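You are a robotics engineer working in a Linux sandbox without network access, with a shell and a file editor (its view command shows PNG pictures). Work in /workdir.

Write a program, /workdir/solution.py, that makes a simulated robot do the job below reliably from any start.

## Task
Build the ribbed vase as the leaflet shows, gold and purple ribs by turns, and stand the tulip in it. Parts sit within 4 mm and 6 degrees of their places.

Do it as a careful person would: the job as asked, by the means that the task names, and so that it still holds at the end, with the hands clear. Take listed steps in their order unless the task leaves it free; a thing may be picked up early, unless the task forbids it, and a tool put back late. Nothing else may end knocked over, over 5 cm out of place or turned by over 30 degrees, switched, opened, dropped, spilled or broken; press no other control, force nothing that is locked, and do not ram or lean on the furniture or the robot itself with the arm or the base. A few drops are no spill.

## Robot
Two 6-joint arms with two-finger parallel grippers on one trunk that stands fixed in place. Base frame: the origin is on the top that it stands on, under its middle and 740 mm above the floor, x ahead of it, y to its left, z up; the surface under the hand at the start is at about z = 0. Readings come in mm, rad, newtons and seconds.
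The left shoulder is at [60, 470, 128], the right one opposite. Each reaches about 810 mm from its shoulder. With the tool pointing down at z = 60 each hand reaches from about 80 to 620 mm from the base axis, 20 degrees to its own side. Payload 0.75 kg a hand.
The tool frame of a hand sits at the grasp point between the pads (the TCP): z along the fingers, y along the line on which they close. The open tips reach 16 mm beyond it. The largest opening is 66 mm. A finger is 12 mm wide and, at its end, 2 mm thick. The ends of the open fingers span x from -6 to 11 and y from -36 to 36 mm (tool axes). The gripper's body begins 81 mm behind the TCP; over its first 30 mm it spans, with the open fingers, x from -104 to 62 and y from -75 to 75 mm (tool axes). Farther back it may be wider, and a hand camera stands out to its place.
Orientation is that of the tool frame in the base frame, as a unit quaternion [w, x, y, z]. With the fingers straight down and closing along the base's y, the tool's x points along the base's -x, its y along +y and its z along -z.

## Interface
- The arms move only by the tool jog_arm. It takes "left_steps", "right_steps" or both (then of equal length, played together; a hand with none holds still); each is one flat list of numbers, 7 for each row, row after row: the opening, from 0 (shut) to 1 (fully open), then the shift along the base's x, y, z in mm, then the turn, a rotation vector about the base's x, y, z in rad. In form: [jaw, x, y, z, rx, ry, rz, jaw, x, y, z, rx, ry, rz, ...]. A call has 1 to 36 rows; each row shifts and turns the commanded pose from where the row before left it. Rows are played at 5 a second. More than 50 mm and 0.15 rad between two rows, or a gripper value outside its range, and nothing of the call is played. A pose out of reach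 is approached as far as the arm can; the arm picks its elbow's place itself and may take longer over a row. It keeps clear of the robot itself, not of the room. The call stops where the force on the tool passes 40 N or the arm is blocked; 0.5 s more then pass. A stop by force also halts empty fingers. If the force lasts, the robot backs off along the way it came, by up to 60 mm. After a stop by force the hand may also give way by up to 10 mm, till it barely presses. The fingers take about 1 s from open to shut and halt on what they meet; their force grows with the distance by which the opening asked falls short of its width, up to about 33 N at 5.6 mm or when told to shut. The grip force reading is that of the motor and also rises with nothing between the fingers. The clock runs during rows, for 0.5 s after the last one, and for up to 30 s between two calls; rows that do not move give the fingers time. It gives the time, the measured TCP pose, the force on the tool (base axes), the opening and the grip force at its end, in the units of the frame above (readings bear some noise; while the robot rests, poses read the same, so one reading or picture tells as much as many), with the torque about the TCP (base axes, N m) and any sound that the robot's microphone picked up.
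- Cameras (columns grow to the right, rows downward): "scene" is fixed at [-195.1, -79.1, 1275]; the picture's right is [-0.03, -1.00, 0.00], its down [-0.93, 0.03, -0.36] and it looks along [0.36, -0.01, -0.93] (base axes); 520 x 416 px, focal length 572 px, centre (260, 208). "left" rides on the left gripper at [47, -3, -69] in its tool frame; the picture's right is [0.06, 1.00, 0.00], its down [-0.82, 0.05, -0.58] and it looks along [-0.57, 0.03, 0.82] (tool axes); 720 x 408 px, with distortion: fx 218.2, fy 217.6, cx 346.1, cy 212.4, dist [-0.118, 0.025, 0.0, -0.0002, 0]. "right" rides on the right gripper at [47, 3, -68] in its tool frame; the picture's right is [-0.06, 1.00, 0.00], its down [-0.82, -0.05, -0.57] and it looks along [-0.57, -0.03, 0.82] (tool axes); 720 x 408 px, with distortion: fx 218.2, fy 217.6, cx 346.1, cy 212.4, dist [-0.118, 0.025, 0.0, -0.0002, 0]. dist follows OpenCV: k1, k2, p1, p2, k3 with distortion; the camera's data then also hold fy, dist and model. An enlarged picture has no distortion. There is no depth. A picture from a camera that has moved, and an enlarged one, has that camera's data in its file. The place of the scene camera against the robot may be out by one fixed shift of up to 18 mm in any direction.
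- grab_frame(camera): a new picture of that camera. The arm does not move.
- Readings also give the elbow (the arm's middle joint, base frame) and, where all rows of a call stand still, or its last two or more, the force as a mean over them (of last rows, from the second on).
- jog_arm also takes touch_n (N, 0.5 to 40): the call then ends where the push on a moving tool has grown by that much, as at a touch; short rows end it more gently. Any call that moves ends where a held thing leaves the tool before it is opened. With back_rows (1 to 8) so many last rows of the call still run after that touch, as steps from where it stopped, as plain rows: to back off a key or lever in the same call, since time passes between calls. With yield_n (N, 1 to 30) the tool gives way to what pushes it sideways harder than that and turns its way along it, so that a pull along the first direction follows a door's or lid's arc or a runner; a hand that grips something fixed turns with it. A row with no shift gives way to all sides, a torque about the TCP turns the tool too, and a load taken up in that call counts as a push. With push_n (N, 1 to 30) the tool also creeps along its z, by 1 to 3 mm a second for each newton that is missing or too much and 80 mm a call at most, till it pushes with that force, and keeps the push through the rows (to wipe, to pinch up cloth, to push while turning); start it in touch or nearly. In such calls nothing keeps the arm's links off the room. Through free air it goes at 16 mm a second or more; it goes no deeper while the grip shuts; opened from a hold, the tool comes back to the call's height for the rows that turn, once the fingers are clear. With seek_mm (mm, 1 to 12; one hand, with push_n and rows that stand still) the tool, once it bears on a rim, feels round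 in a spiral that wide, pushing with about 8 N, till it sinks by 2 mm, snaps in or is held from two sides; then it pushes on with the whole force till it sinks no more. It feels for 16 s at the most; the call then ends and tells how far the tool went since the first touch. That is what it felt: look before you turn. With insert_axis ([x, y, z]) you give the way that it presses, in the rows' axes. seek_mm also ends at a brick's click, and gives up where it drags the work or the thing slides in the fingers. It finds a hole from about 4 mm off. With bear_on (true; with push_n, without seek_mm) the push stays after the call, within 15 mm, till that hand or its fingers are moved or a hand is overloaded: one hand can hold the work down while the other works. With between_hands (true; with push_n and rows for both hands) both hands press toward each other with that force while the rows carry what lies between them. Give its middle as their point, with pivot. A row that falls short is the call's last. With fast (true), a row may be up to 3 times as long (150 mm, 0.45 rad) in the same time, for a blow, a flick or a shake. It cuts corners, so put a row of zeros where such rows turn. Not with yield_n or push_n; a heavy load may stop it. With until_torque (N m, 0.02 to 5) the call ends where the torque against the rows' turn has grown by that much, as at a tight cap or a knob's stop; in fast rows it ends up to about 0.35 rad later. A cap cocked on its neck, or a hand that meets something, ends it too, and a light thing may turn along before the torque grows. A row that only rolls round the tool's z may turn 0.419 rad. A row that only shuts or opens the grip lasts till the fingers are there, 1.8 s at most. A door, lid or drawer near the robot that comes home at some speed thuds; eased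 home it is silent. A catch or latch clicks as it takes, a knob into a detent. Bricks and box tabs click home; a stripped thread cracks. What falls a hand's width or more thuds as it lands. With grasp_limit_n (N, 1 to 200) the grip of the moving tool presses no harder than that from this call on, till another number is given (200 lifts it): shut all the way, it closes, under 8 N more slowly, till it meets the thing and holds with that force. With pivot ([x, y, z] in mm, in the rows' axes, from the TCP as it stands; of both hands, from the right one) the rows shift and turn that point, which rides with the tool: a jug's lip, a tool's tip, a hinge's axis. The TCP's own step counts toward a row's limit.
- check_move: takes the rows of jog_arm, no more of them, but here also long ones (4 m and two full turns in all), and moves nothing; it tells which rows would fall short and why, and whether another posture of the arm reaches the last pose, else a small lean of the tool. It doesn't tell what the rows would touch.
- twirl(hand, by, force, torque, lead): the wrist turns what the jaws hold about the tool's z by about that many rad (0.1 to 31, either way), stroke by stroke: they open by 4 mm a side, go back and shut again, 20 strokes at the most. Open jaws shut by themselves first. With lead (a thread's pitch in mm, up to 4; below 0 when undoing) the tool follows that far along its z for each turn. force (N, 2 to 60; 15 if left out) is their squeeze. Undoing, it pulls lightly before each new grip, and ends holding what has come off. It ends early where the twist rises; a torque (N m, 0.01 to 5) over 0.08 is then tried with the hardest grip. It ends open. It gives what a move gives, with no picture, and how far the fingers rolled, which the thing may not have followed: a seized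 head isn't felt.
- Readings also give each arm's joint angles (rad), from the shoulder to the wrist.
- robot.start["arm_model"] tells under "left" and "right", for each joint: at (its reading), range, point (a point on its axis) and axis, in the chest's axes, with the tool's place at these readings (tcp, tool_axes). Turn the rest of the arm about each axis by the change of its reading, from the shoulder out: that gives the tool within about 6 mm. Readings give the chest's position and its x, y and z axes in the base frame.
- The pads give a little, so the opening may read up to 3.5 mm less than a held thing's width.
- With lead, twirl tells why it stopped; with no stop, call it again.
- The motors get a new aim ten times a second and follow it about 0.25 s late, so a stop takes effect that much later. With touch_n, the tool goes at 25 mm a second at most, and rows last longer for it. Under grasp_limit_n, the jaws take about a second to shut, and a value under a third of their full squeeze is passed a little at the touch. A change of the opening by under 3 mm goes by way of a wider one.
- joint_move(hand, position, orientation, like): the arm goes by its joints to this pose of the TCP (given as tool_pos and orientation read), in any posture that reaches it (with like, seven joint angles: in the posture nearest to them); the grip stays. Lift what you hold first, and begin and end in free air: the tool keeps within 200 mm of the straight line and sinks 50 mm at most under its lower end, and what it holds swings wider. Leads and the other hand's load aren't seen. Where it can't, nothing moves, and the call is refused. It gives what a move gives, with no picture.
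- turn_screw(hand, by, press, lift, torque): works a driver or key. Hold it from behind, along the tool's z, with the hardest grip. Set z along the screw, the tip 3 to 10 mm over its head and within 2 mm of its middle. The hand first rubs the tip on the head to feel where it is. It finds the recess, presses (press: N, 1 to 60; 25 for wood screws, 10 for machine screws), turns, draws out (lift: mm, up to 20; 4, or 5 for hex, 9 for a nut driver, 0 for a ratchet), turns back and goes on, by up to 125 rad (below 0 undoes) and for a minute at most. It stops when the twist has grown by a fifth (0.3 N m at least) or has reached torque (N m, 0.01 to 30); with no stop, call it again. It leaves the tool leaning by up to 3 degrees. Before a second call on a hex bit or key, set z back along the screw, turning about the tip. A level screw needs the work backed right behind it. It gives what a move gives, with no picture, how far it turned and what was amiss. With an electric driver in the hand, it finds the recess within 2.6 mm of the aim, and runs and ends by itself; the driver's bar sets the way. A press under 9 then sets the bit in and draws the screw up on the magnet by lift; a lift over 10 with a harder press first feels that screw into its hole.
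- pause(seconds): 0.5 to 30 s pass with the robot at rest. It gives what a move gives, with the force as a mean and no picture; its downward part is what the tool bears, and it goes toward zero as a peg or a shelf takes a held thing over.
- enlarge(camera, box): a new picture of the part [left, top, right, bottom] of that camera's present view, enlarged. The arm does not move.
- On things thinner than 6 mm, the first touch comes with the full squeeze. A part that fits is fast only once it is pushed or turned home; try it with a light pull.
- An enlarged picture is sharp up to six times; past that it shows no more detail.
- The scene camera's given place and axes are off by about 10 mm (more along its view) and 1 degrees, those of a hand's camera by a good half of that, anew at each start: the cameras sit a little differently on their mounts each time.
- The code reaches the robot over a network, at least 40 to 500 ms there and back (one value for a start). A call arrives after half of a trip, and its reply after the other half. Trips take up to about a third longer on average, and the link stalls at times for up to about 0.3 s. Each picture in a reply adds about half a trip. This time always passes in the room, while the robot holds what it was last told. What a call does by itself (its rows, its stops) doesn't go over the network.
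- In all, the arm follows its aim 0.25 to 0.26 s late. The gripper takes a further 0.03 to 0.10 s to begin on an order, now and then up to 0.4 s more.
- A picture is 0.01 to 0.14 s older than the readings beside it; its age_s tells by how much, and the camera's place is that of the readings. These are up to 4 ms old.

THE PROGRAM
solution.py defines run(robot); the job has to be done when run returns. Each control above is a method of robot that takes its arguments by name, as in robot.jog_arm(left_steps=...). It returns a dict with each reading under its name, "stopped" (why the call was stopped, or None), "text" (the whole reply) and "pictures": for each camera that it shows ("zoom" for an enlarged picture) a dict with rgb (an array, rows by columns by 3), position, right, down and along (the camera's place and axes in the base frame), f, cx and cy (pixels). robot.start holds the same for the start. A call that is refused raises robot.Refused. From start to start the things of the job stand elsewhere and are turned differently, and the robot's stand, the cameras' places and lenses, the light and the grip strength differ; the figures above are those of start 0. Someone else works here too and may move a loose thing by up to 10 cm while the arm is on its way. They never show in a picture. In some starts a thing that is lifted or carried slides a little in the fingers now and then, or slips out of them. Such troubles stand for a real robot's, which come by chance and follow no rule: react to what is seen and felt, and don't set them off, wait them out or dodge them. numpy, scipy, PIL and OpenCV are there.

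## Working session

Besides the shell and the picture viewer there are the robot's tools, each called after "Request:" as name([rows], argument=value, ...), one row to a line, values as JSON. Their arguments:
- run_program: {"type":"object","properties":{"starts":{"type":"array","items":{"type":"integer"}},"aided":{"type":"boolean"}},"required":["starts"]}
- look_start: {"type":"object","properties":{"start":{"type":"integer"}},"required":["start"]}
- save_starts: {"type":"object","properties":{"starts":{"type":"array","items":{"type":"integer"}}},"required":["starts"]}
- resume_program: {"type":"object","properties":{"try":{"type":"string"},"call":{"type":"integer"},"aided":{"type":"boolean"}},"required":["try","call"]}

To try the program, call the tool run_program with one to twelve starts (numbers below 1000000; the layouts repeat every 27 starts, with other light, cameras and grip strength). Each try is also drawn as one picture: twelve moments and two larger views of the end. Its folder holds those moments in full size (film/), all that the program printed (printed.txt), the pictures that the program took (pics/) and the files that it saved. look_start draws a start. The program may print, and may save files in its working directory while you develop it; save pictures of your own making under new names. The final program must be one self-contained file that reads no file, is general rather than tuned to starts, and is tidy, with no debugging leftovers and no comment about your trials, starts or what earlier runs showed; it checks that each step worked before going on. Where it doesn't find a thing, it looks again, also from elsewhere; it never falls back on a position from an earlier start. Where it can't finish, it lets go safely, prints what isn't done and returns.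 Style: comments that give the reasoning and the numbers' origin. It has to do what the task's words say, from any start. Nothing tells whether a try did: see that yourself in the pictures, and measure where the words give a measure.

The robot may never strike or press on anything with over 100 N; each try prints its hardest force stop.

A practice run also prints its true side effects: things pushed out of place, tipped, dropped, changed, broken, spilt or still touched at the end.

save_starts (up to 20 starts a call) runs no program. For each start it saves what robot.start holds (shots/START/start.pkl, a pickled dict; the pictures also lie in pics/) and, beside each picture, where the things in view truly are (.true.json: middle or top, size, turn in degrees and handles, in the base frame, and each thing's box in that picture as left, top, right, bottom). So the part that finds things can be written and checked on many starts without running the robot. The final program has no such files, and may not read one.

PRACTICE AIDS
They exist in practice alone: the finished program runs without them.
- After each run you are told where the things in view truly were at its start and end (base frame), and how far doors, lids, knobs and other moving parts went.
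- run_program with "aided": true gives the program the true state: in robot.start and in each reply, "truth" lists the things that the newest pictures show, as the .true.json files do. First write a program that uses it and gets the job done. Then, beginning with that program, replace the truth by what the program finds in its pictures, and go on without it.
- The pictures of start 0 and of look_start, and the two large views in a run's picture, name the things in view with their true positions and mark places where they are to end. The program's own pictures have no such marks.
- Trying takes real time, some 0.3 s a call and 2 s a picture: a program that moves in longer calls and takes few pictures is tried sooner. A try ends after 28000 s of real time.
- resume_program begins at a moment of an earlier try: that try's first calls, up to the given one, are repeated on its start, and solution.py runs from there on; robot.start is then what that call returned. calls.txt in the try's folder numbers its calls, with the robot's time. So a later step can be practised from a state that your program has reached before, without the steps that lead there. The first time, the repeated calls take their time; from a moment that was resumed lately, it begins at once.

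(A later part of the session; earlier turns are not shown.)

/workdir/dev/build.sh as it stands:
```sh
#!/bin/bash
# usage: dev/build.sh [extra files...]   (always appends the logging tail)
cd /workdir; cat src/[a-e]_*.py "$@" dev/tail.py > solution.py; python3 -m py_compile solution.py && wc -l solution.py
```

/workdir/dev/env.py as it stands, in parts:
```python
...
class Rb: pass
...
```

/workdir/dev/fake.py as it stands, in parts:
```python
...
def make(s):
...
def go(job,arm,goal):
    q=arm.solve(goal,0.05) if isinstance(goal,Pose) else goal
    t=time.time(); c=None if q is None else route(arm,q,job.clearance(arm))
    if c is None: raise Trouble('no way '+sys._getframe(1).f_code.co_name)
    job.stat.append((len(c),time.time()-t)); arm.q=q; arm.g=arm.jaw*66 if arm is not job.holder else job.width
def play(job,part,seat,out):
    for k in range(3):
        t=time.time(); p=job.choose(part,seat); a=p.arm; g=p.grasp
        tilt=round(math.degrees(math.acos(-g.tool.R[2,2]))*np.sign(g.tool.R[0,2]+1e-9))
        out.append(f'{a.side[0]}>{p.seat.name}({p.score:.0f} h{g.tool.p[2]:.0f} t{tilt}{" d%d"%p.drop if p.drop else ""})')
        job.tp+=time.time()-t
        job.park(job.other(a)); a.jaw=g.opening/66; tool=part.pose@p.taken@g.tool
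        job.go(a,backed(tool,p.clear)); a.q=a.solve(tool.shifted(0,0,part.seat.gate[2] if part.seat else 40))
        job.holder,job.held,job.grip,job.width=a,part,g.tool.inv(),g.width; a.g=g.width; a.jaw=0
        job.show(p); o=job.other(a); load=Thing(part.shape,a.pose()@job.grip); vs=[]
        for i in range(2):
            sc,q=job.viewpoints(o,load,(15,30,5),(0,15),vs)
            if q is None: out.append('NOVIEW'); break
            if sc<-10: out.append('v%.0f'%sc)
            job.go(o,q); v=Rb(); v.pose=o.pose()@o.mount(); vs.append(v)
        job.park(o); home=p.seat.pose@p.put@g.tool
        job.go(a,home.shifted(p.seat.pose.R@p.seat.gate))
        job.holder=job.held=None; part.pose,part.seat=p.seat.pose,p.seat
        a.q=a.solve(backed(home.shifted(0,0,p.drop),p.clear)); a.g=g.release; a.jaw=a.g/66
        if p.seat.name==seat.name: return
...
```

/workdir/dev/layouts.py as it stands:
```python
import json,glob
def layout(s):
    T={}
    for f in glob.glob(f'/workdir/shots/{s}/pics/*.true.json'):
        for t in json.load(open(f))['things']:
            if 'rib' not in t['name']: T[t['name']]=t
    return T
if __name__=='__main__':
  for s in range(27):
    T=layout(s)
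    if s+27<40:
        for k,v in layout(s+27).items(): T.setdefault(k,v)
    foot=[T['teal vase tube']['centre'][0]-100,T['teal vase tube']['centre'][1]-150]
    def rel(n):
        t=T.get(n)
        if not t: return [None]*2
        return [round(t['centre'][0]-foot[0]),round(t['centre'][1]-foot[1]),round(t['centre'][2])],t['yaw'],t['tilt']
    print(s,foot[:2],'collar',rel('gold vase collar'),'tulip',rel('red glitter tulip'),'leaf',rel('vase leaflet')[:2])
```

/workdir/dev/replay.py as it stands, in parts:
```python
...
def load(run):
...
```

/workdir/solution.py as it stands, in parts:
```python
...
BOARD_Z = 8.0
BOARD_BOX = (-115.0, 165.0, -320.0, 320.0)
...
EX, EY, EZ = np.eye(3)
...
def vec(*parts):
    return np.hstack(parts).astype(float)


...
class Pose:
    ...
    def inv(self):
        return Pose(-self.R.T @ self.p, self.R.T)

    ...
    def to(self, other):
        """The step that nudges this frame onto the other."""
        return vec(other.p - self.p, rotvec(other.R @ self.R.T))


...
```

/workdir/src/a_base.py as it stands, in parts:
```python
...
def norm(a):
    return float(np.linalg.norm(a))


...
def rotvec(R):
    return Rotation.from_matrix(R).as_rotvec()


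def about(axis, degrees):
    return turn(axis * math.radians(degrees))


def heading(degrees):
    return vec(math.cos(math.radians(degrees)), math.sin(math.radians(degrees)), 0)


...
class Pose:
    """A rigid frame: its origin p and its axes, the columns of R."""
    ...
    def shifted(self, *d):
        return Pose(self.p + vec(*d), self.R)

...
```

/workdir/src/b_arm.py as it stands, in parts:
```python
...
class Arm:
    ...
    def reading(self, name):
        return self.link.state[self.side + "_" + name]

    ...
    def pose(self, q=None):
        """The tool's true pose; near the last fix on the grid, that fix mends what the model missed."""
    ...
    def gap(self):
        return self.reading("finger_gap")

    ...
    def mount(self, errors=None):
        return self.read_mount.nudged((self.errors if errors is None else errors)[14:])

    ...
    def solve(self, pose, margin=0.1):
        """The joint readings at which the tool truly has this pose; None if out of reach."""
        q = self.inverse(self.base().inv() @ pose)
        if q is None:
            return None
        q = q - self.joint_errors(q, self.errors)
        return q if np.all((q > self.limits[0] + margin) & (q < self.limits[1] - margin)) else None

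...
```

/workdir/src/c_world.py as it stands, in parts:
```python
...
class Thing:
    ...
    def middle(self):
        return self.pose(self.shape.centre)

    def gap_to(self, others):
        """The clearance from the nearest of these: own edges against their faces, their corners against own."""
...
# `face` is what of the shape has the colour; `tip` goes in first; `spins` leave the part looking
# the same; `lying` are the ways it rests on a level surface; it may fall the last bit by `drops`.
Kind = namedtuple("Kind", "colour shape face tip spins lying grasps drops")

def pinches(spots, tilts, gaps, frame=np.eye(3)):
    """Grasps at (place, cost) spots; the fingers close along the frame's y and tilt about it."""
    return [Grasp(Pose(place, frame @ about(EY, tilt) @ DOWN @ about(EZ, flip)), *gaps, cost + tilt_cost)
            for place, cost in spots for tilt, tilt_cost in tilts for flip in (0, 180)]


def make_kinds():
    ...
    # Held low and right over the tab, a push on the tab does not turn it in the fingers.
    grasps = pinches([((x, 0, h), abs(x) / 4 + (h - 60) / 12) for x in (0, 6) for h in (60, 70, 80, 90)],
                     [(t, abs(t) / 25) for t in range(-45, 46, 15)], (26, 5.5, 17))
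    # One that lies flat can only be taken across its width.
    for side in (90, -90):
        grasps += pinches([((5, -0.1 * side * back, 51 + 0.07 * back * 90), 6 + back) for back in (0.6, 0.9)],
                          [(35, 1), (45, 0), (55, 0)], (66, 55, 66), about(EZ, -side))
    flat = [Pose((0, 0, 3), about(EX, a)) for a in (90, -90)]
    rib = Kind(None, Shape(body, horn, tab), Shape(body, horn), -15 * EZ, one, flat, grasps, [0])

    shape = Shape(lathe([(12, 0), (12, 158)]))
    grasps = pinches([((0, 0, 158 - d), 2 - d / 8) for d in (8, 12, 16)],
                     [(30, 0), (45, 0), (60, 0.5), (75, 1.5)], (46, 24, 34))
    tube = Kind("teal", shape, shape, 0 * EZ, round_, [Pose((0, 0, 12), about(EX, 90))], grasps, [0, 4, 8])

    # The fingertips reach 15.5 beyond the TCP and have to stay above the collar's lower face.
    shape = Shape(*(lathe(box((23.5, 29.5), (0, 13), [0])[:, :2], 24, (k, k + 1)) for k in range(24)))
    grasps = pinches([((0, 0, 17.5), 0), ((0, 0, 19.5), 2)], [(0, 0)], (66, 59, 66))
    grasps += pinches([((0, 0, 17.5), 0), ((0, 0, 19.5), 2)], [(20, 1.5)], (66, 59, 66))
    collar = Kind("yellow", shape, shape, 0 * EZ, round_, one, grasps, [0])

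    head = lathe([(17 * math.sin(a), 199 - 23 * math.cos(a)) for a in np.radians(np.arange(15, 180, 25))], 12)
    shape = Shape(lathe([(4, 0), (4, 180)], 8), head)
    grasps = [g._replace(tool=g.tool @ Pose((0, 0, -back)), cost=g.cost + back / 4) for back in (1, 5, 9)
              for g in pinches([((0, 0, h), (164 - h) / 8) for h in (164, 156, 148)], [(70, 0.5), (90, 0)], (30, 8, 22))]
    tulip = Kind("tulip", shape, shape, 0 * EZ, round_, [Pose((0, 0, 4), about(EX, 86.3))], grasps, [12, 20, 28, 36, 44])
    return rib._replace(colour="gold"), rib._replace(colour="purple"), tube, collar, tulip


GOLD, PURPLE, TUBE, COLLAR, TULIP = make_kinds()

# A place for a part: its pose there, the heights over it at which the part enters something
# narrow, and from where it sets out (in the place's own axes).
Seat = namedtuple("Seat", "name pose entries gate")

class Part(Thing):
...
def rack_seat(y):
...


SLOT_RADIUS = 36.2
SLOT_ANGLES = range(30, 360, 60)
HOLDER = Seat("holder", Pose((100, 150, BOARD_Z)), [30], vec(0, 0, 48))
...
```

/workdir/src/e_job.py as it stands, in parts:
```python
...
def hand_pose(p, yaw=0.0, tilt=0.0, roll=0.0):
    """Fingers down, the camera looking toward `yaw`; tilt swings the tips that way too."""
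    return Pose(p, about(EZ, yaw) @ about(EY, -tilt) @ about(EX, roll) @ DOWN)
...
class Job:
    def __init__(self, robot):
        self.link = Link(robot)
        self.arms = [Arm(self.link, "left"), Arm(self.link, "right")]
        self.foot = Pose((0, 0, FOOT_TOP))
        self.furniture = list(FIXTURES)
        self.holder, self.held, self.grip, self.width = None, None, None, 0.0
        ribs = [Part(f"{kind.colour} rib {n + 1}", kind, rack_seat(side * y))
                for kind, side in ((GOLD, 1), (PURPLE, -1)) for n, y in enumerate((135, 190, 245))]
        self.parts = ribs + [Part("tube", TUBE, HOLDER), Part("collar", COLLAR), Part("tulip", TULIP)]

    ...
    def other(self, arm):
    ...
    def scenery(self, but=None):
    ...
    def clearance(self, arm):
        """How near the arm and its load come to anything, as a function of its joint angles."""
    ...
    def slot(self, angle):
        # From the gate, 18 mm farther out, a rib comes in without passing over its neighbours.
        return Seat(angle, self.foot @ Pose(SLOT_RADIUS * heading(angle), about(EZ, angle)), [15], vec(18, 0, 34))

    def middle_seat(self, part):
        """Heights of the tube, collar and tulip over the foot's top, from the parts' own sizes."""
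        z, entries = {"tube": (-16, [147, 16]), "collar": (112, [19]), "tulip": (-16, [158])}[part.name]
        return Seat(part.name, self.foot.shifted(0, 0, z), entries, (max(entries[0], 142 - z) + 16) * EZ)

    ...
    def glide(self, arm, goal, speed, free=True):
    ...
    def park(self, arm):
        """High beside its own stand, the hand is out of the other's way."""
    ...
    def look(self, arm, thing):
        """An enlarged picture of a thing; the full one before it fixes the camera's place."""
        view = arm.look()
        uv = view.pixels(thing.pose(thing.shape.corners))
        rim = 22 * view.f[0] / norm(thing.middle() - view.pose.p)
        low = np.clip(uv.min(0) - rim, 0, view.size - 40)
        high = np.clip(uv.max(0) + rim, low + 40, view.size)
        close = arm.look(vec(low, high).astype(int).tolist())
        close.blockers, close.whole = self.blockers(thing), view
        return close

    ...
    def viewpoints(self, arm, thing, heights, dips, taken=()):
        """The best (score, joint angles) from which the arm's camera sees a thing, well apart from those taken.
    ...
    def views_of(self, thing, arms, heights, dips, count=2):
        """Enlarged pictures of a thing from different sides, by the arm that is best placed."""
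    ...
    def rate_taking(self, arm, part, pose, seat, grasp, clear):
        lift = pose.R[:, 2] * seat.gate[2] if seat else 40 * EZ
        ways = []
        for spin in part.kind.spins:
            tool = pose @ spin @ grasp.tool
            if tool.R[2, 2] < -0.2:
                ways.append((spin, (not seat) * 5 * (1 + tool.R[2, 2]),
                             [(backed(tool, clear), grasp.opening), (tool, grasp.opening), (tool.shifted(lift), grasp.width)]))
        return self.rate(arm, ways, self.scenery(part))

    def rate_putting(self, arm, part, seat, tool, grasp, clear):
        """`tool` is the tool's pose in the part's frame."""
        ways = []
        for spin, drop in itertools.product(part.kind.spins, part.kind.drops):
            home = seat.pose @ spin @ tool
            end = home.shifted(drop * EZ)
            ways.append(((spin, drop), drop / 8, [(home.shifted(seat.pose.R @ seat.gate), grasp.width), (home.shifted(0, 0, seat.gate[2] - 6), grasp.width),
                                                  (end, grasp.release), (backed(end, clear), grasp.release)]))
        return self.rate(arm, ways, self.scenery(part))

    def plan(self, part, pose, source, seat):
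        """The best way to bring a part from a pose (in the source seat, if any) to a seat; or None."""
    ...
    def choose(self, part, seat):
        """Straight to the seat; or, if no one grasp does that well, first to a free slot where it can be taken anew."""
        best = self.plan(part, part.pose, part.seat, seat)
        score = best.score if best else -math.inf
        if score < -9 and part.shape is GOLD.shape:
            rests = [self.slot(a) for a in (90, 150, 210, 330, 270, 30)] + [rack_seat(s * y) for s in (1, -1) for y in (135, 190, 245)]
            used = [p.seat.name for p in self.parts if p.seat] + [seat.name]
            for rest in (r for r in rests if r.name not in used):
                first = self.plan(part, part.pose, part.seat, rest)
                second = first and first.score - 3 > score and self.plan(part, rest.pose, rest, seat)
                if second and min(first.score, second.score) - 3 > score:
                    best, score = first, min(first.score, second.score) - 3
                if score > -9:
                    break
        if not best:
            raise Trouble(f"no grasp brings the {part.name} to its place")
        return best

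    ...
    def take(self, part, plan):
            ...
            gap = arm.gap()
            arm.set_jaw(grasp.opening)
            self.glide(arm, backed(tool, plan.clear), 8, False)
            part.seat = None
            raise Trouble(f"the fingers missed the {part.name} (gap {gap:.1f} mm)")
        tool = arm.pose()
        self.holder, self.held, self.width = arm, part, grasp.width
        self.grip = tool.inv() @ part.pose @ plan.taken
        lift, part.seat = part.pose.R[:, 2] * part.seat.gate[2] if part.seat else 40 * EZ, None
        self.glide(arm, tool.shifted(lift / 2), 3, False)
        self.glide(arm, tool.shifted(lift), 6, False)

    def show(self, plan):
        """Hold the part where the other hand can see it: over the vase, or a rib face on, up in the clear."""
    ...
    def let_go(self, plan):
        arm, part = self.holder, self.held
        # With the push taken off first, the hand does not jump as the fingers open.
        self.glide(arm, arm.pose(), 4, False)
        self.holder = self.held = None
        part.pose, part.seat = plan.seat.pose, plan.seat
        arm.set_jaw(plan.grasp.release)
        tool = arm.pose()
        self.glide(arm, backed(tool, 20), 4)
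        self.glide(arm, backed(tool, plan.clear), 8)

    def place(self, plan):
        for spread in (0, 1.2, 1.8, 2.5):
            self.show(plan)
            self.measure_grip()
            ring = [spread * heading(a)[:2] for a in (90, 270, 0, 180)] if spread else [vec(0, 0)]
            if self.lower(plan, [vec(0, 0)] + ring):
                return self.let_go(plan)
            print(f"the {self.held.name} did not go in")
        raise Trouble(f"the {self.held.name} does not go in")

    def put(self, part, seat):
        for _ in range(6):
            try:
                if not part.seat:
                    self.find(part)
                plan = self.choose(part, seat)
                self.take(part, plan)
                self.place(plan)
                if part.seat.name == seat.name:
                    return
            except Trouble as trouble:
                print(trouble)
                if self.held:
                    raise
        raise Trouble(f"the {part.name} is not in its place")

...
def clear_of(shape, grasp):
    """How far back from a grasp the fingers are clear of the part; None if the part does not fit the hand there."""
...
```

```bash
cd /workdir && cat > /tmp/d1.py <<'E'
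__name__='x'
exec(open('/workdir/dev/fake.py').read())
Job.go=go
job,F=make(0); job.stat=[]; job.tp=0
part=job.parts[0]; p=job.choose(part,job.slot(270)); a=p.arm; g=p.grasp
job.park(job.other(a)); tool=part.pose@p.taken@g.tool; a.q=a.solve(tool.shifted(0,0,32))
job.holder,job.held,job.grip,job.width=a,part,g.tool.inv(),g.width; a.g=g.width; a.jaw=0
job.show(p); o=job.other(a); load=Thing(part.shape,a.pose()@job.grip)
print(load.pose.p,load.pose.R[:,0],a.q)
vs=[]
for i in range(2):
    sc,q=job.viewpoints(o,load,(15,30,5),(0,15),vs); print(sc,q)
    if q is None: break
    o.q=q; v=Rb(); v.pose=o.pose()@o.mount(); vs.append(v); print(v.pose.p)
eye=o.mount().p; centre=load.middle(); cl=job.clearance(o)
for height,dip in ((15,0),(15,15),(30,0),(30,15),(5,15),(30,30),(45,0),(45,15)):
  for far in (200,250,320,400):
    s=''
    for yaw in range(180,375,15):
        sight = heading(yaw) * math.cos(math.radians(height)) - EZ * math.sin(math.radians(height))
        tool = hand_pose(centre - far * sight, yaw, 55 - height - dip) @ Pose(-eye)
        q=o.solve(tool,.15); s+=' %3s'%('.' if q is None else int(cl(q)))
    print(height,dip,far,s)
E
OMP_NUM_THREADS=1 python3 /tmp/d1.py
```

```text
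[  30. -110.  190.] [-1.  0.  0.] [0.8 0.2 1.3 0.  1.6 0.8]
-7.844233162413788 [-1.2  0.4  1.  -0.1  1.   0.1]
[-37.5 123.3 312.7]
-inf None
15 0 200    .   .   .   .   .   .  15  16  17   .   .   .   .
15 0 250    .   .   .   .   .   .  20  20  20  20   .   .   .
15 0 320    .   .   .   .   .  20  20  20  20   0   .   .   .
15 0 400    .   .   .   .   .  20  20  20  20 -24   .   .   .
15 15 200    .   .   .   .   .   .   .   .   .   .   .   .   .
15 15 250    .   .   .   .   .   .  20  20  20   .   .   .   .
15 15 320    .   .   .   .   .   .  20  20  20   3   .   .   .
15 15 400    .   .   .   .   .  20  20  20  20 -24   .   .   .
30 0 200    .   .   .   .   .   .   .   .   .   .   .   .   .
30 0 250    .   .   .   .   .   .   .   .   .   .   .   .   .
30 0 320    .   .   .   .   .   .   .   .   .   .   .   .   .
30 0 400    .   .   .   .   .   .   .  20   .   .   .   .   .
30 15 200    .   .   .   .   .   .   .   .   .   .   .   .   .
30 15 250    .   .   .   .   .   .   .   .   .   .   .   .   .
30 15 320    .   .   .   .   .   .   .   .   .   .   .   .   .
30 15 400    .   .   .   .   .   .   .   .   .   .   .   .   .
5 15 200    .   .   .   .   .   .   3   3   3   6   .   .   .
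5 15 250    .   .   .   .   .  20  20  20  20  20   .   .   .
5 15 320    .   .   .   .   .  20  20  20  20   4 -18   .   .
5 15 400    .   .   .   .   .  20  20  20  20 -23 -21   .   .
30 30 200    .   .   .   .   .   .   .   .   .   .   .   .   .
30 30 250    .   .   .   .   .   .   .   .   .   .   .   .   .
30 30 320    .   .   .   .   .   .   .   .   .   .   .   .   .
30 30 400    .   .   .   .   .   .   .   .   .   .   .   .   .
45 0 200    .   .   .   .   .   .   .   .   .   .   .   .   .
45 0 250    .   .   .   .   .   .   .   .   .   .   .   .   .
45 0 320    .   .   .   .   .   .   .   .   .   .   .   .   .
45 0 400    .   .   .   .   .   .   .   .   .   .   .   .   .
45 15 200    .   .   .   .   .   .   .   .   .   .   .   .   .
45 15 250    .   .   .   .   .   .   .   .   .   .   .   .   .
45 15 320    .   .   .   .   .   .   .   .   .   .   .   .   .
45 15 400    .   .   .   .   .   .   .   .   .   .   .   .   .
```

```bash
cd /workdir && cat > /tmp/d2.py <<'E'
__name__='x'
exec(open('/workdir/dev/fake.py').read())
Job.go=go
for s in map(int,sys.argv[1:]):
  job,F=make(s); job.stat=[]; job.tp=0
  for part,angle in zip(job.parts,(270,30,150,90,330,210)): part.seat=job.slot(angle); part.pose=part.seat.pose
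  for part in job.parts[6:8]: part.seat=job.middle_seat(part); part.pose=part.seat.pose
  part=job.parts[8]; seat=job.middle_seat(part); print(s,F,'neck',part.pose((0,0,164)),'end',part.pose.p)
  for g in part.kind.grasps:
    if g.tool.p[0]!=0 and abs(abs(g.tool.p[0])-5)>0.5: continue
    cl=clear_of(part.shape,g)
    print(' ',g.tool.p,g.tool.R[:,2],g.tool.R[:,0],cl,[('%.0f'%job.rate_taking(a,part,part.pose,None,g,cl)[0],'%.0f'%job.rate_putting(a,part,seat,g.tool,g,cl)[0]) for a in job.arms] if cl else '')
E
OMP_NUM_THREADS=1 python3 /tmp/d2.py 0 1 2
```

```text
0 [ 265. -100.    0.] neck [ 62.5 -68.   21.7] end [187.8  37.2  10.3]
  [  4.7   0.  165.7] [-0.9  0.  -0.3] [-0.3  0.   0.9] None 
  [  4.7   0.  165.7] [-0.9  0.  -0.3] [ 0.3  0.  -0.9] 45 [('-inf', '-3'), ('-inf', '-3')]
  [  5.   0. 164.] [-1.  0. -0.] [-0.  0.  1.] 45 [('-inf', '-3'), ('-inf', '-3')]
  [  5.   0. 164.] [-1.  0. -0.] [ 0.  0. -1.] 45 [('-inf', '-3'), ('-inf', '-3')]
  [  4.7   0.  157.7] [-0.9  0.  -0.3] [-0.3  0.   0.9] 45 [('-inf', '-3'), ('-inf', '-3')]
  [  4.7   0.  157.7] [-0.9  0.  -0.3] [ 0.3  0.  -0.9] 45 [('-inf', '-4'), ('-inf', '-4')]
  [  5.   0. 156.] [-1.  0. -0.] [-0.  0.  1.] 45 [('-inf', '-4'), ('-inf', '-4')]
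  [  5.   0. 156.] [-1.  0. -0.] [ 0.  0. -1.] 45 [('-inf', '-4'), ('-inf', '-4')]
  [  4.7   0.  149.7] [-0.9  0.  -0.3] [-0.3  0.   0.9] 45 [('-inf', '-4'), ('-inf', '-4')]
  [  4.7   0.  149.7] [-0.9  0.  -0.3] [ 0.3  0.  -0.9] 45 [('-inf', '-5'), ('-inf', '-5')]
  [  5.   0. 148.] [-1.  0. -0.] [-0.  0.  1.] 45 [('-inf', '-5'), ('-inf', '-5')]
  [  5.   0. 148.] [-1.  0. -0.] [ 0.  0. -1.] 45 [('-inf', '-5'), ('-inf', '-5')]
1 [315. -50.   0.] neck [  62.1 -111.1   22.7] end [  64.9 -274.7   11.3]
  [  4.7   0.  165.7] [-0.9  0.  -0.3] [-0.3  0.   0.9] None 
  [  4.7   0.  165.7] [-0.9  0.  -0.3] [ 0.3  0.  -0.9] 45 [('-inf', '-3'), ('-inf', '-3')]
  [  5.   0. 164.] [-1.  0. -0.] [-0.  0.  1.] 45 [('-inf', '-3'), ('-inf', '-3')]
  [  5.   0. 164.] [-1.  0. -0.] [ 0.  0. -1.] 45 [('-inf', '-3'), ('-inf', '-3')]
  [  4.7   0.  157.7] [-0.9  0.  -0.3] [-0.3  0.   0.9] 45 [('-inf', '-3'), ('-inf', '-3')]
  [  4.7   0.  157.7] [-0.9  0.  -0.3] [ 0.3  0.  -0.9] 45 [('-inf', '-4'), ('-inf', '-4')]
  [  5.   0. 156.] [-1.  0. -0.] [-0.  0.  1.] 45 [('-inf', '-4'), ('-inf', '-4')]
  [  5.   0. 156.] [-1.  0. -0.] [ 0.  0. -1.] 45 [('-inf', '-4'), ('-inf', '-4')]
  [  4.7   0.  149.7] [-0.9  0.  -0.3] [-0.3  0.   0.9] 45 [('-inf', '-4'), ('-inf', '-4')]
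  [  4.7   0.  149.7] [-0.9  0.  -0.3] [ 0.3  0.  -0.9] 45 [('-inf', '-5'), ('-inf', '-5')]
  [  5.   0. 148.] [-1.  0. -0.] [-0.  0.  1.] 45 [('-inf', '-5'), ('-inf', '-5')]
  [  5.   0. 148.] [-1.  0. -0.] [ 0.  0. -1.] 45 [('-inf', '-5'), ('-inf', '-5')]
2 [215. -50.   0.] neck [ 134.7 -173.2   22.7] end [160.3 -11.6  11.3]
  [  4.7   0.  165.7] [-0.9  0.  -0.3] [-0.3  0.   0.9] None 
  [  4.7   0.  165.7] [-0.9  0.  -0.3] [ 0.3  0.  -0.9] 45 [('-inf', '-3'), ('-inf', '-3')]
  [  5.   0. 164.] [-1.  0. -0.] [-0.  0.  1.] 45 [('-inf', '-3'), ('-inf', '-3')]
  [  5.   0. 164.] [-1.  0. -0.] [ 0.  0. -1.] 45 [('-inf', '-3'), ('-inf', '-3')]
  [  4.7   0.  157.7] [-0.9  0.  -0.3] [-0.3  0.   0.9] 45 [('-inf', '-3'), ('-inf', '-3')]
  [  4.7   0.  157.7] [-0.9  0.  -0.3] [ 0.3  0.  -0.9] 45 [('-inf', '-4'), ('-inf', '-4')]
  [  5.   0. 156.] [-1.  0. -0.] [-0.  0.  1.] 45 [('-inf', '-4'), ('-inf', '-4')]
  [  5.   0. 156.] [-1.  0. -0.] [ 0.  0. -1.] 45 [('-inf', '-4'), ('-inf', '-4')]
  [  4.7   0.  149.7] [-0.9  0.  -0.3] [-0.3  0.   0.9] 45 [('-inf', '-4'), ('-inf', '-4')]
  [  4.7   0.  149.7] [-0.9  0.  -0.3] [ 0.3  0.  -0.9] 45 [('-inf', '-5'), ('-inf', '-5')]
  [  5.   0. 148.] [-1.  0. -0.] [-0.  0.  1.] 45 [('-inf', '-5'), ('-inf', '-5')]
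  [  5.   0. 148.] [-1.  0. -0.] [ 0.  0. -1.] 45 [('-inf', '-5'), ('-inf', '-5')]
```

```bash
cd /workdir && python3 - <<'E'
import re
p='src/c_world.py'; s=open(p).read()
s=s.replace('''the same; `lying` are the ways it rests on a level surface; it may fall the last bit by `drops`.
Kind = namedtuple("Kind", "colour shape face tip spins lying grasps drops")''','''the same; `lying` are the ways it rests on a level surface.
Kind = namedtuple("Kind", "colour shape face tip spins lying grasps")''')
s=s.replace("one, flat, grasps, [0])","one, flat, grasps)").replace("grasps, [0, 4, 8])","grasps)").replace("round_, one, grasps, [0])","round_, one, grasps)").replace("grasps, [12, 20, 28, 36, 44])","grasps)")
s=s.replace('''for g in pinches([((0, 0, h), (164 - h) / 8) for h in (164, 156, 148)], [(70, 0.5), (90, 0)], (30, 8, 22))]''','''for g in pinches([((0, 0, h), (164 - h) / 16) for h in (164, 150, 136, 115, 90, 65)],
                               [(70, 0.5), (90, 0)], (26, 8, 22))]''')
s=s.replace('''# A place for a part: its pose there, the heights over it at which the part enters something
# narrow, and from where it sets out (in the place's own axes).
Seat = namedtuple("Seat", "name pose entries gate")''','''# A place for a part: its pose there, the heights over it at which the part enters something
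# narrow, the offset from which it sets out, and the heights from which it may be let go.
Seat = namedtuple("Seat", "name pose entries gate drops", defaults=[(0,)])''')
open(p,'w').write(s)

p='src/e_job.py'; s=open(p).read()
s=s.replace("[15], vec(18, 0, 34))","[15], 18 * heading(angle) + 34 * EZ)")
s=s.replace('''        z, entries = {"tube": (-16, [147, 16]), "collar": (112, [19]), "tulip": (-16, [158])}[part.name]
        return Seat(part.name, self.foot.shifted(0, 0, z), entries, (max(entries[0], 142 - z) + 16) * EZ)''','''        z, entries, drops = {"tube": (-16, [147, 16], (0, 4, 8)), "collar": (112, [19], (0,)),
                             "tulip": (-16, [158], range(12, 50, 7))}[part.name]
        return Seat(part.name, self.foot.shifted(0, 0, z), entries, (max(entries[0], 142 - z) + 16) * EZ, drops)

    def rests(self, part):
        """Places where a part can wait to be taken anew: a free slot for a rib, else a clear stretch of the mat."""
        if part.shape is GOLD.shape:
            used = [p.seat.name for p in self.parts if p.seat]
            seats = [self.slot(a) for a in (90, 150, 210, 330, 270, 30)] + [rack_seat(y) for y in RACK_PLACES]
            return [seat for seat in seats if seat.name not in used]
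        return [HOLDER] if part.kind is TUBE else self.clearings(part, part.kind.lying[0])

    def clearings(self, part, posture):
        """Seats on the mat for a part in this posture, those with most room round them first."""
        things, seats = self.scenery(part), []
        for x, y, yaw in itertools.product(range(-80, 140, 30), range(-270, 271, 45), range(0, 360, 30)):
            pose = Pose(R=about(EZ, yaw)) @ posture
            pose = pose.shifted(vec(x, y, BOARD_Z - pose(part.shape.corners)[:, 2].min()) - pose(part.shape.centre) * [1, 1, 0])
            corners = pose(part.shape.corners)[:, :2]
            if np.all((corners > BOARD_BOX[::2]) & (corners < BOARD_BOX[1::2])) and (yaw == 0 or part.kind is not COLLAR):
                seats.append((Thing(part.shape, pose).gap_to(things) - norm((pose.p - part.middle())[:2]) / 100, pose))
        return [Seat("mat", pose, [], 50 * EZ, (2,)) for room, pose in sorted(seats, key=lambda s: -s[0])[:12] if room > 8]''')
s=s.replace("lift = pose.R[:, 2] * seat.gate[2] if seat else 40 * EZ","lift = (seat.gate[2] if seat else 40) * EZ")
s=s.replace("itertools.product(part.kind.spins, part.kind.drops)","itertools.product(part.kind.spins, seat.drops)")
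s=s.replace("seat.pose.R @ seat.gate","seat.gate")
s=s.replace("lift, part.seat = part.pose.R[:, 2] * part.seat.gate[2] if part.seat else 40 * EZ, None","lift, part.seat = (part.seat.gate[2] if part.seat else 40) * EZ, None")
s=s.replace('''        if score < -9 and part.shape is GOLD.shape:
            rests = [self.slot(a) for a in (90, 150, 210, 330, 270, 30)] + [rack_seat(s * y) for s in (1, -1) for y in (135, 190, 245)]
            used = [p.seat.name for p in self.parts if p.seat] + [seat.name]
            for rest in (r for r in rests if r.name not in used):
                first = self.plan(part, part.pose, part.seat, rest)
                second = first and first.score - 3 > score and self.plan(part, rest.pose, rest, seat)
                if second and min(first.score, second.score) - 3 > score:
                    best, score = first, min(first.score, second.score) - 3
                if score > -9:
                    break''','''        for rest in self.rests(part) if score < -12 else ():
            second = rest.name != seat.name and self.plan(part, rest.pose, rest.entries and rest, seat)
            first = second and second.score - 3 > score and self.plan(part, part.pose, part.seat, rest)
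            if first and min(first.score, second.score) - 3 > score:
                best, score = first, min(first.score, second.score) - 3
            if score > -12:
                break''')
s=s.replace('''        arm.look()
        tool = arm.pose()
        load = Thing(kind.shape, tool @ self.grip)
        views = self.views_of(load, [self.other(arm)], (15, 30, 5), (0, 15))
''','''        views = [self.look(arm, Thing(kind.shape, arm.pose() @ self.grip))]
        tool = views[0].tool
        load = Thing(kind.shape, tool @ self.grip)
        views += self.views_of(load, [self.other(arm)], (15, 30, 5), (0, 15), 1 if kind.shape is GOLD.shape else 2)
''')
s=s.replace('''        ribs = [Part(f"{kind.colour} rib {n + 1}", kind, rack_seat(side * y))
                for kind, side in ((GOLD, 1), (PURPLE, -1)) for n, y in enumerate((135, 190, 245))]''','''        ribs = [Part(f"{kind.colour} rib {n % 3 + 1}", kind, rack_seat(y))
                for n, (kind, y) in enumerate(zip([GOLD] * 3 + [PURPLE] * 3, RACK_PLACES))]''')
s=s.replace('''    def place(self, plan):
        for spread''','''    def lay(self, plan):
        """Lay the held part on the mat."""
        arm, home = self.holder, plan.seat.pose @ plan.put @ self.grip.inv()
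        self.go(arm, home.shifted(plan.seat.gate))
        self.glide(arm, home.shifted(0, 0, 12), 6)
        self.glide(arm, home.shifted(0, 0, plan.drop), 3, False)
        self.let_go(plan)

    def place(self, plan):
        if not plan.seat.entries:
            return self.lay(plan)
        for spread''')
s=s.replace("part.pose, part.seat = plan.seat.pose, plan.seat\n","part.pose, part.seat = plan.seat.pose, plan.seat if plan.seat.entries else None\n")
s=s.replace("if part.seat.name == seat.name:","if part.seat and part.seat.name == seat.name:")
open(p,'w').write(s)
p='src/c_world.py'; s=open(p).read()
s=s.replace("SLOT_RADIUS = 36.2","RACK_PLACES = (135, 190, 245, -135, -190, -245)\nSLOT_RADIUS = 36.2")
open(p,'w').write(s)
p='dev/fake.py'; s=open(p).read()
s=s.replace("p.seat.pose.R@p.seat.gate","p.seat.gate").replace("job.show(p); o=","p.seat.entries and job.show(p); o=").replace("for i in range(2):","for i in range(0 if not p.seat.entries else 1 if part.shape is GOLD.shape else 2):")
s=s.replace("part.pose,part.seat=p.seat.pose,p.seat","part.pose,part.seat=p.seat.pose,p.seat if p.seat.entries else None")
open(p,'w').write(s)
E
cat > dev/spy.py <<'E'


# ======================= development only: truth against estimate
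def _truth(job, name):
    ts = [t for t in job._seen.values()] if False else job.link.state.get("truth") or []
    if isinstance(ts, dict): ts = ts.get("things", [])
    return [t for t in ts if name in t["name"]]
def _cmp(job, part, pose):
    base = job.arms[1].base()
    F = np.round(-base.p / 5) * 5 * [1, 1, 0]; F[0] = round((F[0] - 15) / 50) * 50 + 15; F[1] = round(F[1] / 50) * 50
    c = pose(part.shape.centre)
    key = {"gold": "gold vase rib", "purple": "purple vase rib", "teal": "tube", "yellow": "collar", "tulip": "tulip"}[part.kind.colour]
    ts = _truth(job, key)
    if not ts: return f"est {c} (no truth)"
    t = min(ts, key=lambda t: norm(vec(t["centre"]) - F - c))
    tilt = math.degrees(math.acos(min(1, pose.R[2, 2]))); yaw = math.degrees(math.atan2(pose.R[1, 0], pose.R[0, 0]))
    return f"est {c} err {c - vec(t['centre']) + F} tilt {tilt:.0f}/{t['tilt']} yaw {yaw:.0f}/{t['yaw']:.0f}"
def _wrap(name, after):
    f = getattr(Job, name)
    def g(job, *a, **k):
        before = (job.held, job.grip)
        r = f(job, *a, **k)
        text = after(job, r, before, *a)
        if text: print(f"[{job.link.state['time_s']:.0f} #{len(job.link.robot.log) - 1}] {name} {text}")
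        return r
    setattr(Job, name, g)
_shares = []
_fit = fit
def fit(*a, **k):
    r = _fit(*a, **k); _shares.append(round(float(r[1]), 2)); return r
def _sh():
    s = _shares[-4:]; _shares.clear(); return s
_wrap("survey", lambda j, r, b: f"fixes {[len(a.fixes) for a in j.arms]} leaflet {j.furniture[-1].pose.p} " + " | ".join(_cmp(j, p, p.pose) if p.pose else "none" for p in j.parts[-2:]) + str(_sh()))
_wrap("find_foot", lambda j, r, b: f"{j.foot.p} {np.degrees(rotvec(j.foot.R))} {_sh()}")
_wrap("measure", lambda j, r, b, p: f"{p.name} {r} {_cmp(j, p, p.pose)} {_sh()}")
_wrap("choose", lambda j, r, b, p, s: f"{p.name} {r.arm.side}>{r.seat.name} score {r.score:.0f} at {r.grasp.tool.p} drop {r.drop}")
_wrap("take", lambda j, r, b, p, plan: f"gap {plan.arm.gap()} {_sh()} slip {plan.grasp.tool.to(j.grip.inv()) * vec(1, 1, 1, 57, 57, 57)}")
_wrap("measure_grip", lambda j, r, b: f"{_cmp(j, j.held, j.holder.pose() @ j.grip)} tip moved {j.grip(j.held.kind.tip) - b[1](j.held.kind.tip)} turned {np.degrees(b[1].to(j.grip)[3:])} {_sh()}")
_wrap("lower", lambda j, r, b, plan, o: f"{r} {_cmp(j, j.held, j.holder.pose() @ j.grip)} force {j.holder.reading('wrist_force')}")
_wrap("let_go", lambda j, r, b, plan: f"{_cmp(j, b[0], plan.seat.pose)}")
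E
dev/build.sh dev/spy.py; (OMP_NUM_THREADS=1 timeout 550 python3 dev/fake.py 0 1  > /tmp/f1.txt 2>&1 & OMP_NUM_THREADS=1 timeout 550 python3 dev/fake.py 2 4 > /tmp/f2.txt 2>&1; wait; cat /tmp/f1.txt /tmp/f2.txt)
```

```text
1591 solution.py
0 [ 265. -100.] r>270(-1 h60 t0) l>90(-1 h60 t-30) r>30(-0 h60 t0) l>150(-1 h60 t-15) r>90(-5 h80 t-15) r>330(-2 h60 t-30) r>210(-2 h60 t-30) r>tube(-9 h150 t-60 d8) r>collar(-1 h18 t0) r>mat(-11 h115 t-90 d2) r>tulip(-5 h167 t-70 d12) | legs 3 t route 88 plan 234 all 329
1 [315. -50.] l>270(-5 h90 t30) l>90(-2 h60 t-30) r>30(-1 h60 t0) l>150(-1 h60 t-15) r>90(-11 h90 t0) r>330(-2 h60 t-30) r>210(-2 h60 t-30) r>tube(-9 h150 t-60 d8) r>collar(-1 h18 t0) r>mat(-7 h90 t-90 d2) r>tulip(-6 h164 t-90 d12) | legs 3 t route 68 plan 57 all 132
2 [215. -50.] l>270(-1 h60 t15) l>30(-1 h60 t0) l>150(-0 h60 t0) r>90(-6 h80 t-15) r>330(-2 h60 t-30) r>210(-2 h60 t-30) l>tube(-9 h150 t-60 d8) r>collar(-2 h18 t-20) r>mat(-7 h90 t-90 d2) l>tulip(-5 h167 t-70 d12) | legs 3 t route 80 plan 58 all 146
4 [ 265. -100.] r>270(-1 h60 t0) l>90(-1 h60 t-30) r>30(-0 h60 t0) l>150(-1 h60 t-15) r>90(-5 h80 t-15) r>330(-2 h60 t-30) r>210(-2 h60 t-30) r>tube(-9 h150 t-60 d8) r>collar(-2 h18 t0) r>tulip(-7 h150 t-90 d26) | legs 4 t route 64 plan 32 all 103
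```

Request:
run_program(starts=[3,5], aided=true)

```text
start 3: the program ran to its end; ended at 652 s after 244 calls; force stops 0; side effects: none; picture: runs/018_start3/film.png
truly, at the start (base frame, mm): gold vase rib middle [180.0, 135.0, 84.0], turned -180.0 degrees; purple vase rib middle [180.0, -135.0, 84.0], turned -180.0 degrees; gold vase rib middle [190.0, 190.0, 84.0], turned 0.0 degrees; purple vase rib middle [190.0, -190.0, 84.0], turned 0.0 degrees; gold vase rib middle [180.0, 245.0, 84.0], turned -180.0 degrees; purple vase rib middle [180.0, -245.0, 84.0], turned -180.0 degrees; teal vase tube middle [315.0, 150.0, 87.0], turned -90.0 degrees; gold vase collar middle [335.0, 75.0, 15.0], turned 8.0 degrees; red glitter tulip middle [338.0, -101.0, 19.0], turned 179.0 degrees
truly, at the end (base frame, mm): gold vase rib middle [282.0, -48.0, 27.0], turned -101.0 degrees; purple vase rib middle [209.0, -90.0, 17.0], turned -153.0 degrees; gold vase rib middle [304.0, -45.0, 16.0], turned 25.0 degrees; purple vase rib middle [190.0, -190.0, 84.0], turned 0.0 degrees; gold vase rib middle [235.0, 55.0, 33.0], turned 151.0 degrees; purple vase rib middle [180.0, -245.0, 84.0], turned 180.0 degrees; teal vase tube middle [315.0, 150.0, 87.0], turned -90.0 degrees; gold vase collar middle [335.0, 75.0, 15.0], turned 8.0 degrees; red glitter tulip middle [340.0, -101.0, 19.0], turned 179.0 degrees; teal project board middle [240.0, 0.0, 22.0], turned -90.0 degrees; marble vase foot middle [172.0, 107.0, 35.0], turned 170.0 degrees; vase leaflet middle [504.0, -39.0, 133.0], turned -93.0 degrees
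0.] drop 0
[239 #100] take gap 5.6 [0.97] slip [-0.1  0.6 -0.3  0.1  0.2 -0.2]
[258 #107] measure_grip est [-35.8 110.2 250.5] err [-1.8 -0.8  0.5] tilt 1/0 yaw 0/0 tip moved [-2.9  0.5 -0.3] turned [-0.3 -1.1 -0.5] [0.87]
[285 #121] lower True est [35.9 16.9 83.2] err [-1.1 -1.1 -0.8] tilt 0/1 yaw 30/30 force [1.6, -2.6, 2.5]
[295 #125] let_go est [35.7 20.6 88. ] err [-2.3  0.6  7. ] tilt 0/0 yaw 30/30
[295 #125] choose gold rib 3 left>150 score -0 at [ 0.  0. 60.] drop 0
[322 #136] take gap 5.8 [1.0] slip [-0.8 -0.2 -0.8  0.1 -0.1  0.1]
[341 #143] measure_grip est [-44.6 110.5 245.1] err [-1.6  0.5  1.1] tilt 1/1 yaw -179/-179 tip moved [1.9 1.  3.6] turned [-0.1  1.2 -0.5] [0.94]
[366 #156] lower True est [-35.5  19.1  84.7] err [-0.5  0.1  0.7] tilt 0/0 yaw 150/150 force [1.6, -3.7, 1.7]
[375 #160] let_go est [-35.7  20.6  88. ] err [-2.7 -0.4  7. ] tilt 0/1 yaw 150/150
[375 #160] choose purple rib 1 right>210 score -2 at [ 0.  0. 60.] drop 0
[423 #173] take gap 5.5 [0.71] slip [ 0.3  0.6  0.2 -0.  -0.1 -0.2]
[441 #180] measure_grip est [ -44.4 -109.1  247.3] err [-0.4 -0.1  0.3] tilt 0/0 yaw 179/179 tip moved [-1.1  0.4 -0.4] turned [0.5 0.4 0.8] [0.84]
[468 #193] lower True est [-35.4 -21.5  83.6] err [-0.4 -0.5  0.6] tilt 0/1 yaw -150/-150 force [-0.7, 1.7, 0.2]
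[476 #197] let_go est [-35.7 -20.6  88. ] err [-29.7  69.4  71. ] tilt 0/90 yaw -150/-153
[476 #197] choose purple rib 1 left>90 score -4 at [ 0.  0. 70.] drop 0
the purple rib 1 is not where it was
[522 #208] measure purple rib 1 True est [ -6.2 -92.7  16.9] err [-0.2 -2.7 -0.1] tilt 94/90 yaw -151/-153 [0.37, 1.0, 0.75, 0.94]
no grasp brings the purple rib 1 to its place
[550 #214] measure purple rib 1 False est [ -6.2 -92.7  16.9] err [-0.2 -2.7 -0.1] tilt 94/90 yaw -151/-153 [0.39, 0.45, 0.33]
[576 #223] measure purple rib 1 True est [ -5.9 -90.9  14.8] err [ 0.1 -0.9 -2.2] tilt 90/90 yaw -153/-153 [0.34, 1.0, 0.97, 0.94]
no grasp brings the purple rib 1 to its place
[600 #229] measure purple rib 1 True est [-14.  -78.8  18.3] err [-8.  11.2  1.3] tilt 87/90 yaw -149/-153 [0.39, 0.46, 0.43, 0.8]
no grasp brings the purple rib 1 to its place
[629 #235] measure purple rib 1 False est [-14.  -78.8  18.3] err [-8.  11.2  1.3] tilt 87/90 yaw -149/-153 [0.39, 0.36, 0.37]
[652 #244] measure purple rib 1 True est [ -6.7 -90.5  16.6] err [-0.7 -0.5 -0.4] tilt 90/90 yaw -153/-153 [0.39, 0.98, 0.98, 0.96]
no grasp brings the purple rib 1 to its place
not done: the purple rib 1 is not in its place

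start 5: the program ran to its end; ended at 538 s after 219 calls; force stops 0; side effects: vase rib is still touched; picture: runs/018_start5/film.png
truly, at the start (base frame, mm): gold vase rib middle [180.0, 35.0, 84.0], turned 180.0 degrees; purple vase rib middle [180.0, -235.0, 84.0], turned 180.0 degrees; gold vase rib middle [190.0, 90.0, 84.0], turned 0.0 degrees; purple vase rib middle [190.0, -290.0, 84.0], turned 0.0 degrees; gold vase rib middle [180.0, 145.0, 84.0], turned 180.0 degrees; purple vase rib middle [180.0, -345.0, 84.0], turned 180.0 degrees; teal vase tube middle [315.0, 50.0, 87.0], turned -90.0 degrees; gold vase collar middle [308.0, -406.0, 15.0], turned 153.0 degrees; red glitter tulip middle [369.0, -134.0, 15.0], turned 16.0 degrees; vase leaflet middle [510.0, -100.0, 133.0], turned -90.0 degrees; marble vase foot middle [215.0, -100.0, 19.0], turned -90.0 degrees; teal project board middle [240.0, -100.0, 22.0], turned -90.0 degrees
truly, at the end (base frame, mm): gold vase rib middle [215.0, -140.0, 88.0], turned -90.0 degrees; purple vase rib middle [180.0, -235.0, 84.0], turned -180.0 degrees; gold vase rib middle [217.0, -41.0, 115.0], turned 88.0 degrees; purple vase rib middle [190.0, -290.0, 84.0], turned 0.0 degrees; gold vase rib middle [180.0, 145.0, 84.0], turned -180.0 degrees; purple vase rib middle [180.0, -345.0, 84.0], turned -180.0 degrees; teal vase tube middle [315.0, 50.0, 87.0], turned -90.0 degrees; gold vase collar middle [308.0, -406.0, 15.0], turned 153.0 degrees; red glitter tulip middle [369.0, -135.0, 15.0], turned 16.0 degrees; marble vase foot middle [215.0, -99.0, 19.0], turned -90.0 degrees; teal project board middle [240.0, -100.0, 22.0], turned -90.0 degrees; vase leaflet middle [510.0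, -100.0, 133.0], turned -90.0 degrees
[39 #18] survey fixes [5, 6] leaflet [204.   0.   0.] est [  93.9 -308.3   14.5] err [ 0.9 -2.3 -0.5] tilt 1/0 yaw 0/153 | est [154.2 -39.8  18.8] err [ 0.2 -5.8  3.8] tilt 95/89 yaw 18/16[0.88, 0.66, 0.68, 0.47]
[59 #22] find_foot [ 0.  0. 30.] [0. 0. 0.] [0.0]
[59 #22] choose gold rib 1 right>270 score -0 at [ 0.  0. 60.] drop 0
[87 #32] take gap 6.0 [1.0] slip [-1.2 -0.3  1.3 -0.2  0.3  0.2]
[110 #39] measure_grip est [  25.2 -109.2  245.8] err [ 0.2 -1.2 -0.2] tilt 1/1 yaw 179/-180 tip moved [-0.6 -0.7  0.1] turned [0.6 0.6 0.9] [0.9]
[139 #51] lower True est [  0.2 -39.6  88.1] err [-0.8  1.4  0.1] tilt 0/1 yaw -90/-89 force [-1.4, 0.0, 9.3]
[149 #55] let_go est [ -0.  -41.2  88. ] err [ 0.  -0.2  0. ] tilt 0/0 yaw -90/-89
[149 #55] choose gold rib 2 left>90 score -1 at [ 0.  0. 60.] drop 0
[187 #68] take gap 5.7 [0.82] slip [ 0.4 -0.4  0.4 -0.  -0.2  0.1]
[205 #75] measure_grip est [-36.9 168.5 249. ] err [-1.9 -1.5  4. ] tilt 1/0 yaw 5/-1 tip moved [-4.4  5.1 -2. ] turned [-3.5 -0.4 -3.3] [0.67, 0.67, 0.33, 0.67]
[249 #94] lower False est [ -0.1  60.3 113.6] err [ 1.9 -1.7  3.6] tilt 1/4 yaw 90/85 force [1.7, -0.5, -2.1]
the gold rib 2 did not go in
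[268 #101] measure_grip est [ 22.1 106.9 240.9] err [0.1 0.9 1.9] tilt 3/4 yaw 177/175 tip moved [ 4.3 -2.8 -1.7] turned [2.2 3.1 2.7] [0.64, 0.64, 0.41, 0.64]
[307 #116] lower False est [ -0.9  59.1 114.9] err [ 0.1 -0.9  2.9] tilt 1/2 yaw 90/88 force [0.5, -2.7, -2.7]
the gold rib 2 did not go in
[328 #123] measure_grip est [ 22.5 111.8 246.4] err [-0.5  1.8 -2.6] tilt 1/1 yaw -176/179 tip moved [4.3 3.5 3.5] turned [-3.4  0.8 -2.1] [0.73]
[420 #167] lower False est [  0.4  58.5 115.7] err [ 0.4  0.5 -2.3] tilt 1/3 yaw 90/85 force [1.6, -2.0, -2.4]
the gold rib 2 did not go in
[443 #174] measure_grip est [ 24.1 108.9 247.5] err [-0.9  0.9  0.5] tilt 1/2 yaw 177/175 tip moved [-1.3 -2.6 -2.5] turned [2.7 0.3 1.8] [0.79]
[537 #219] lower False est [  1.8  60.  115. ] err [-0.2  1.  -0. ] tilt 1/4 yaw 90/88 force [3.1, -6.9, -0.9]
the gold rib 2 did not go in
the gold rib 2 does not go in
not done: the gold rib 2 does not go in
```

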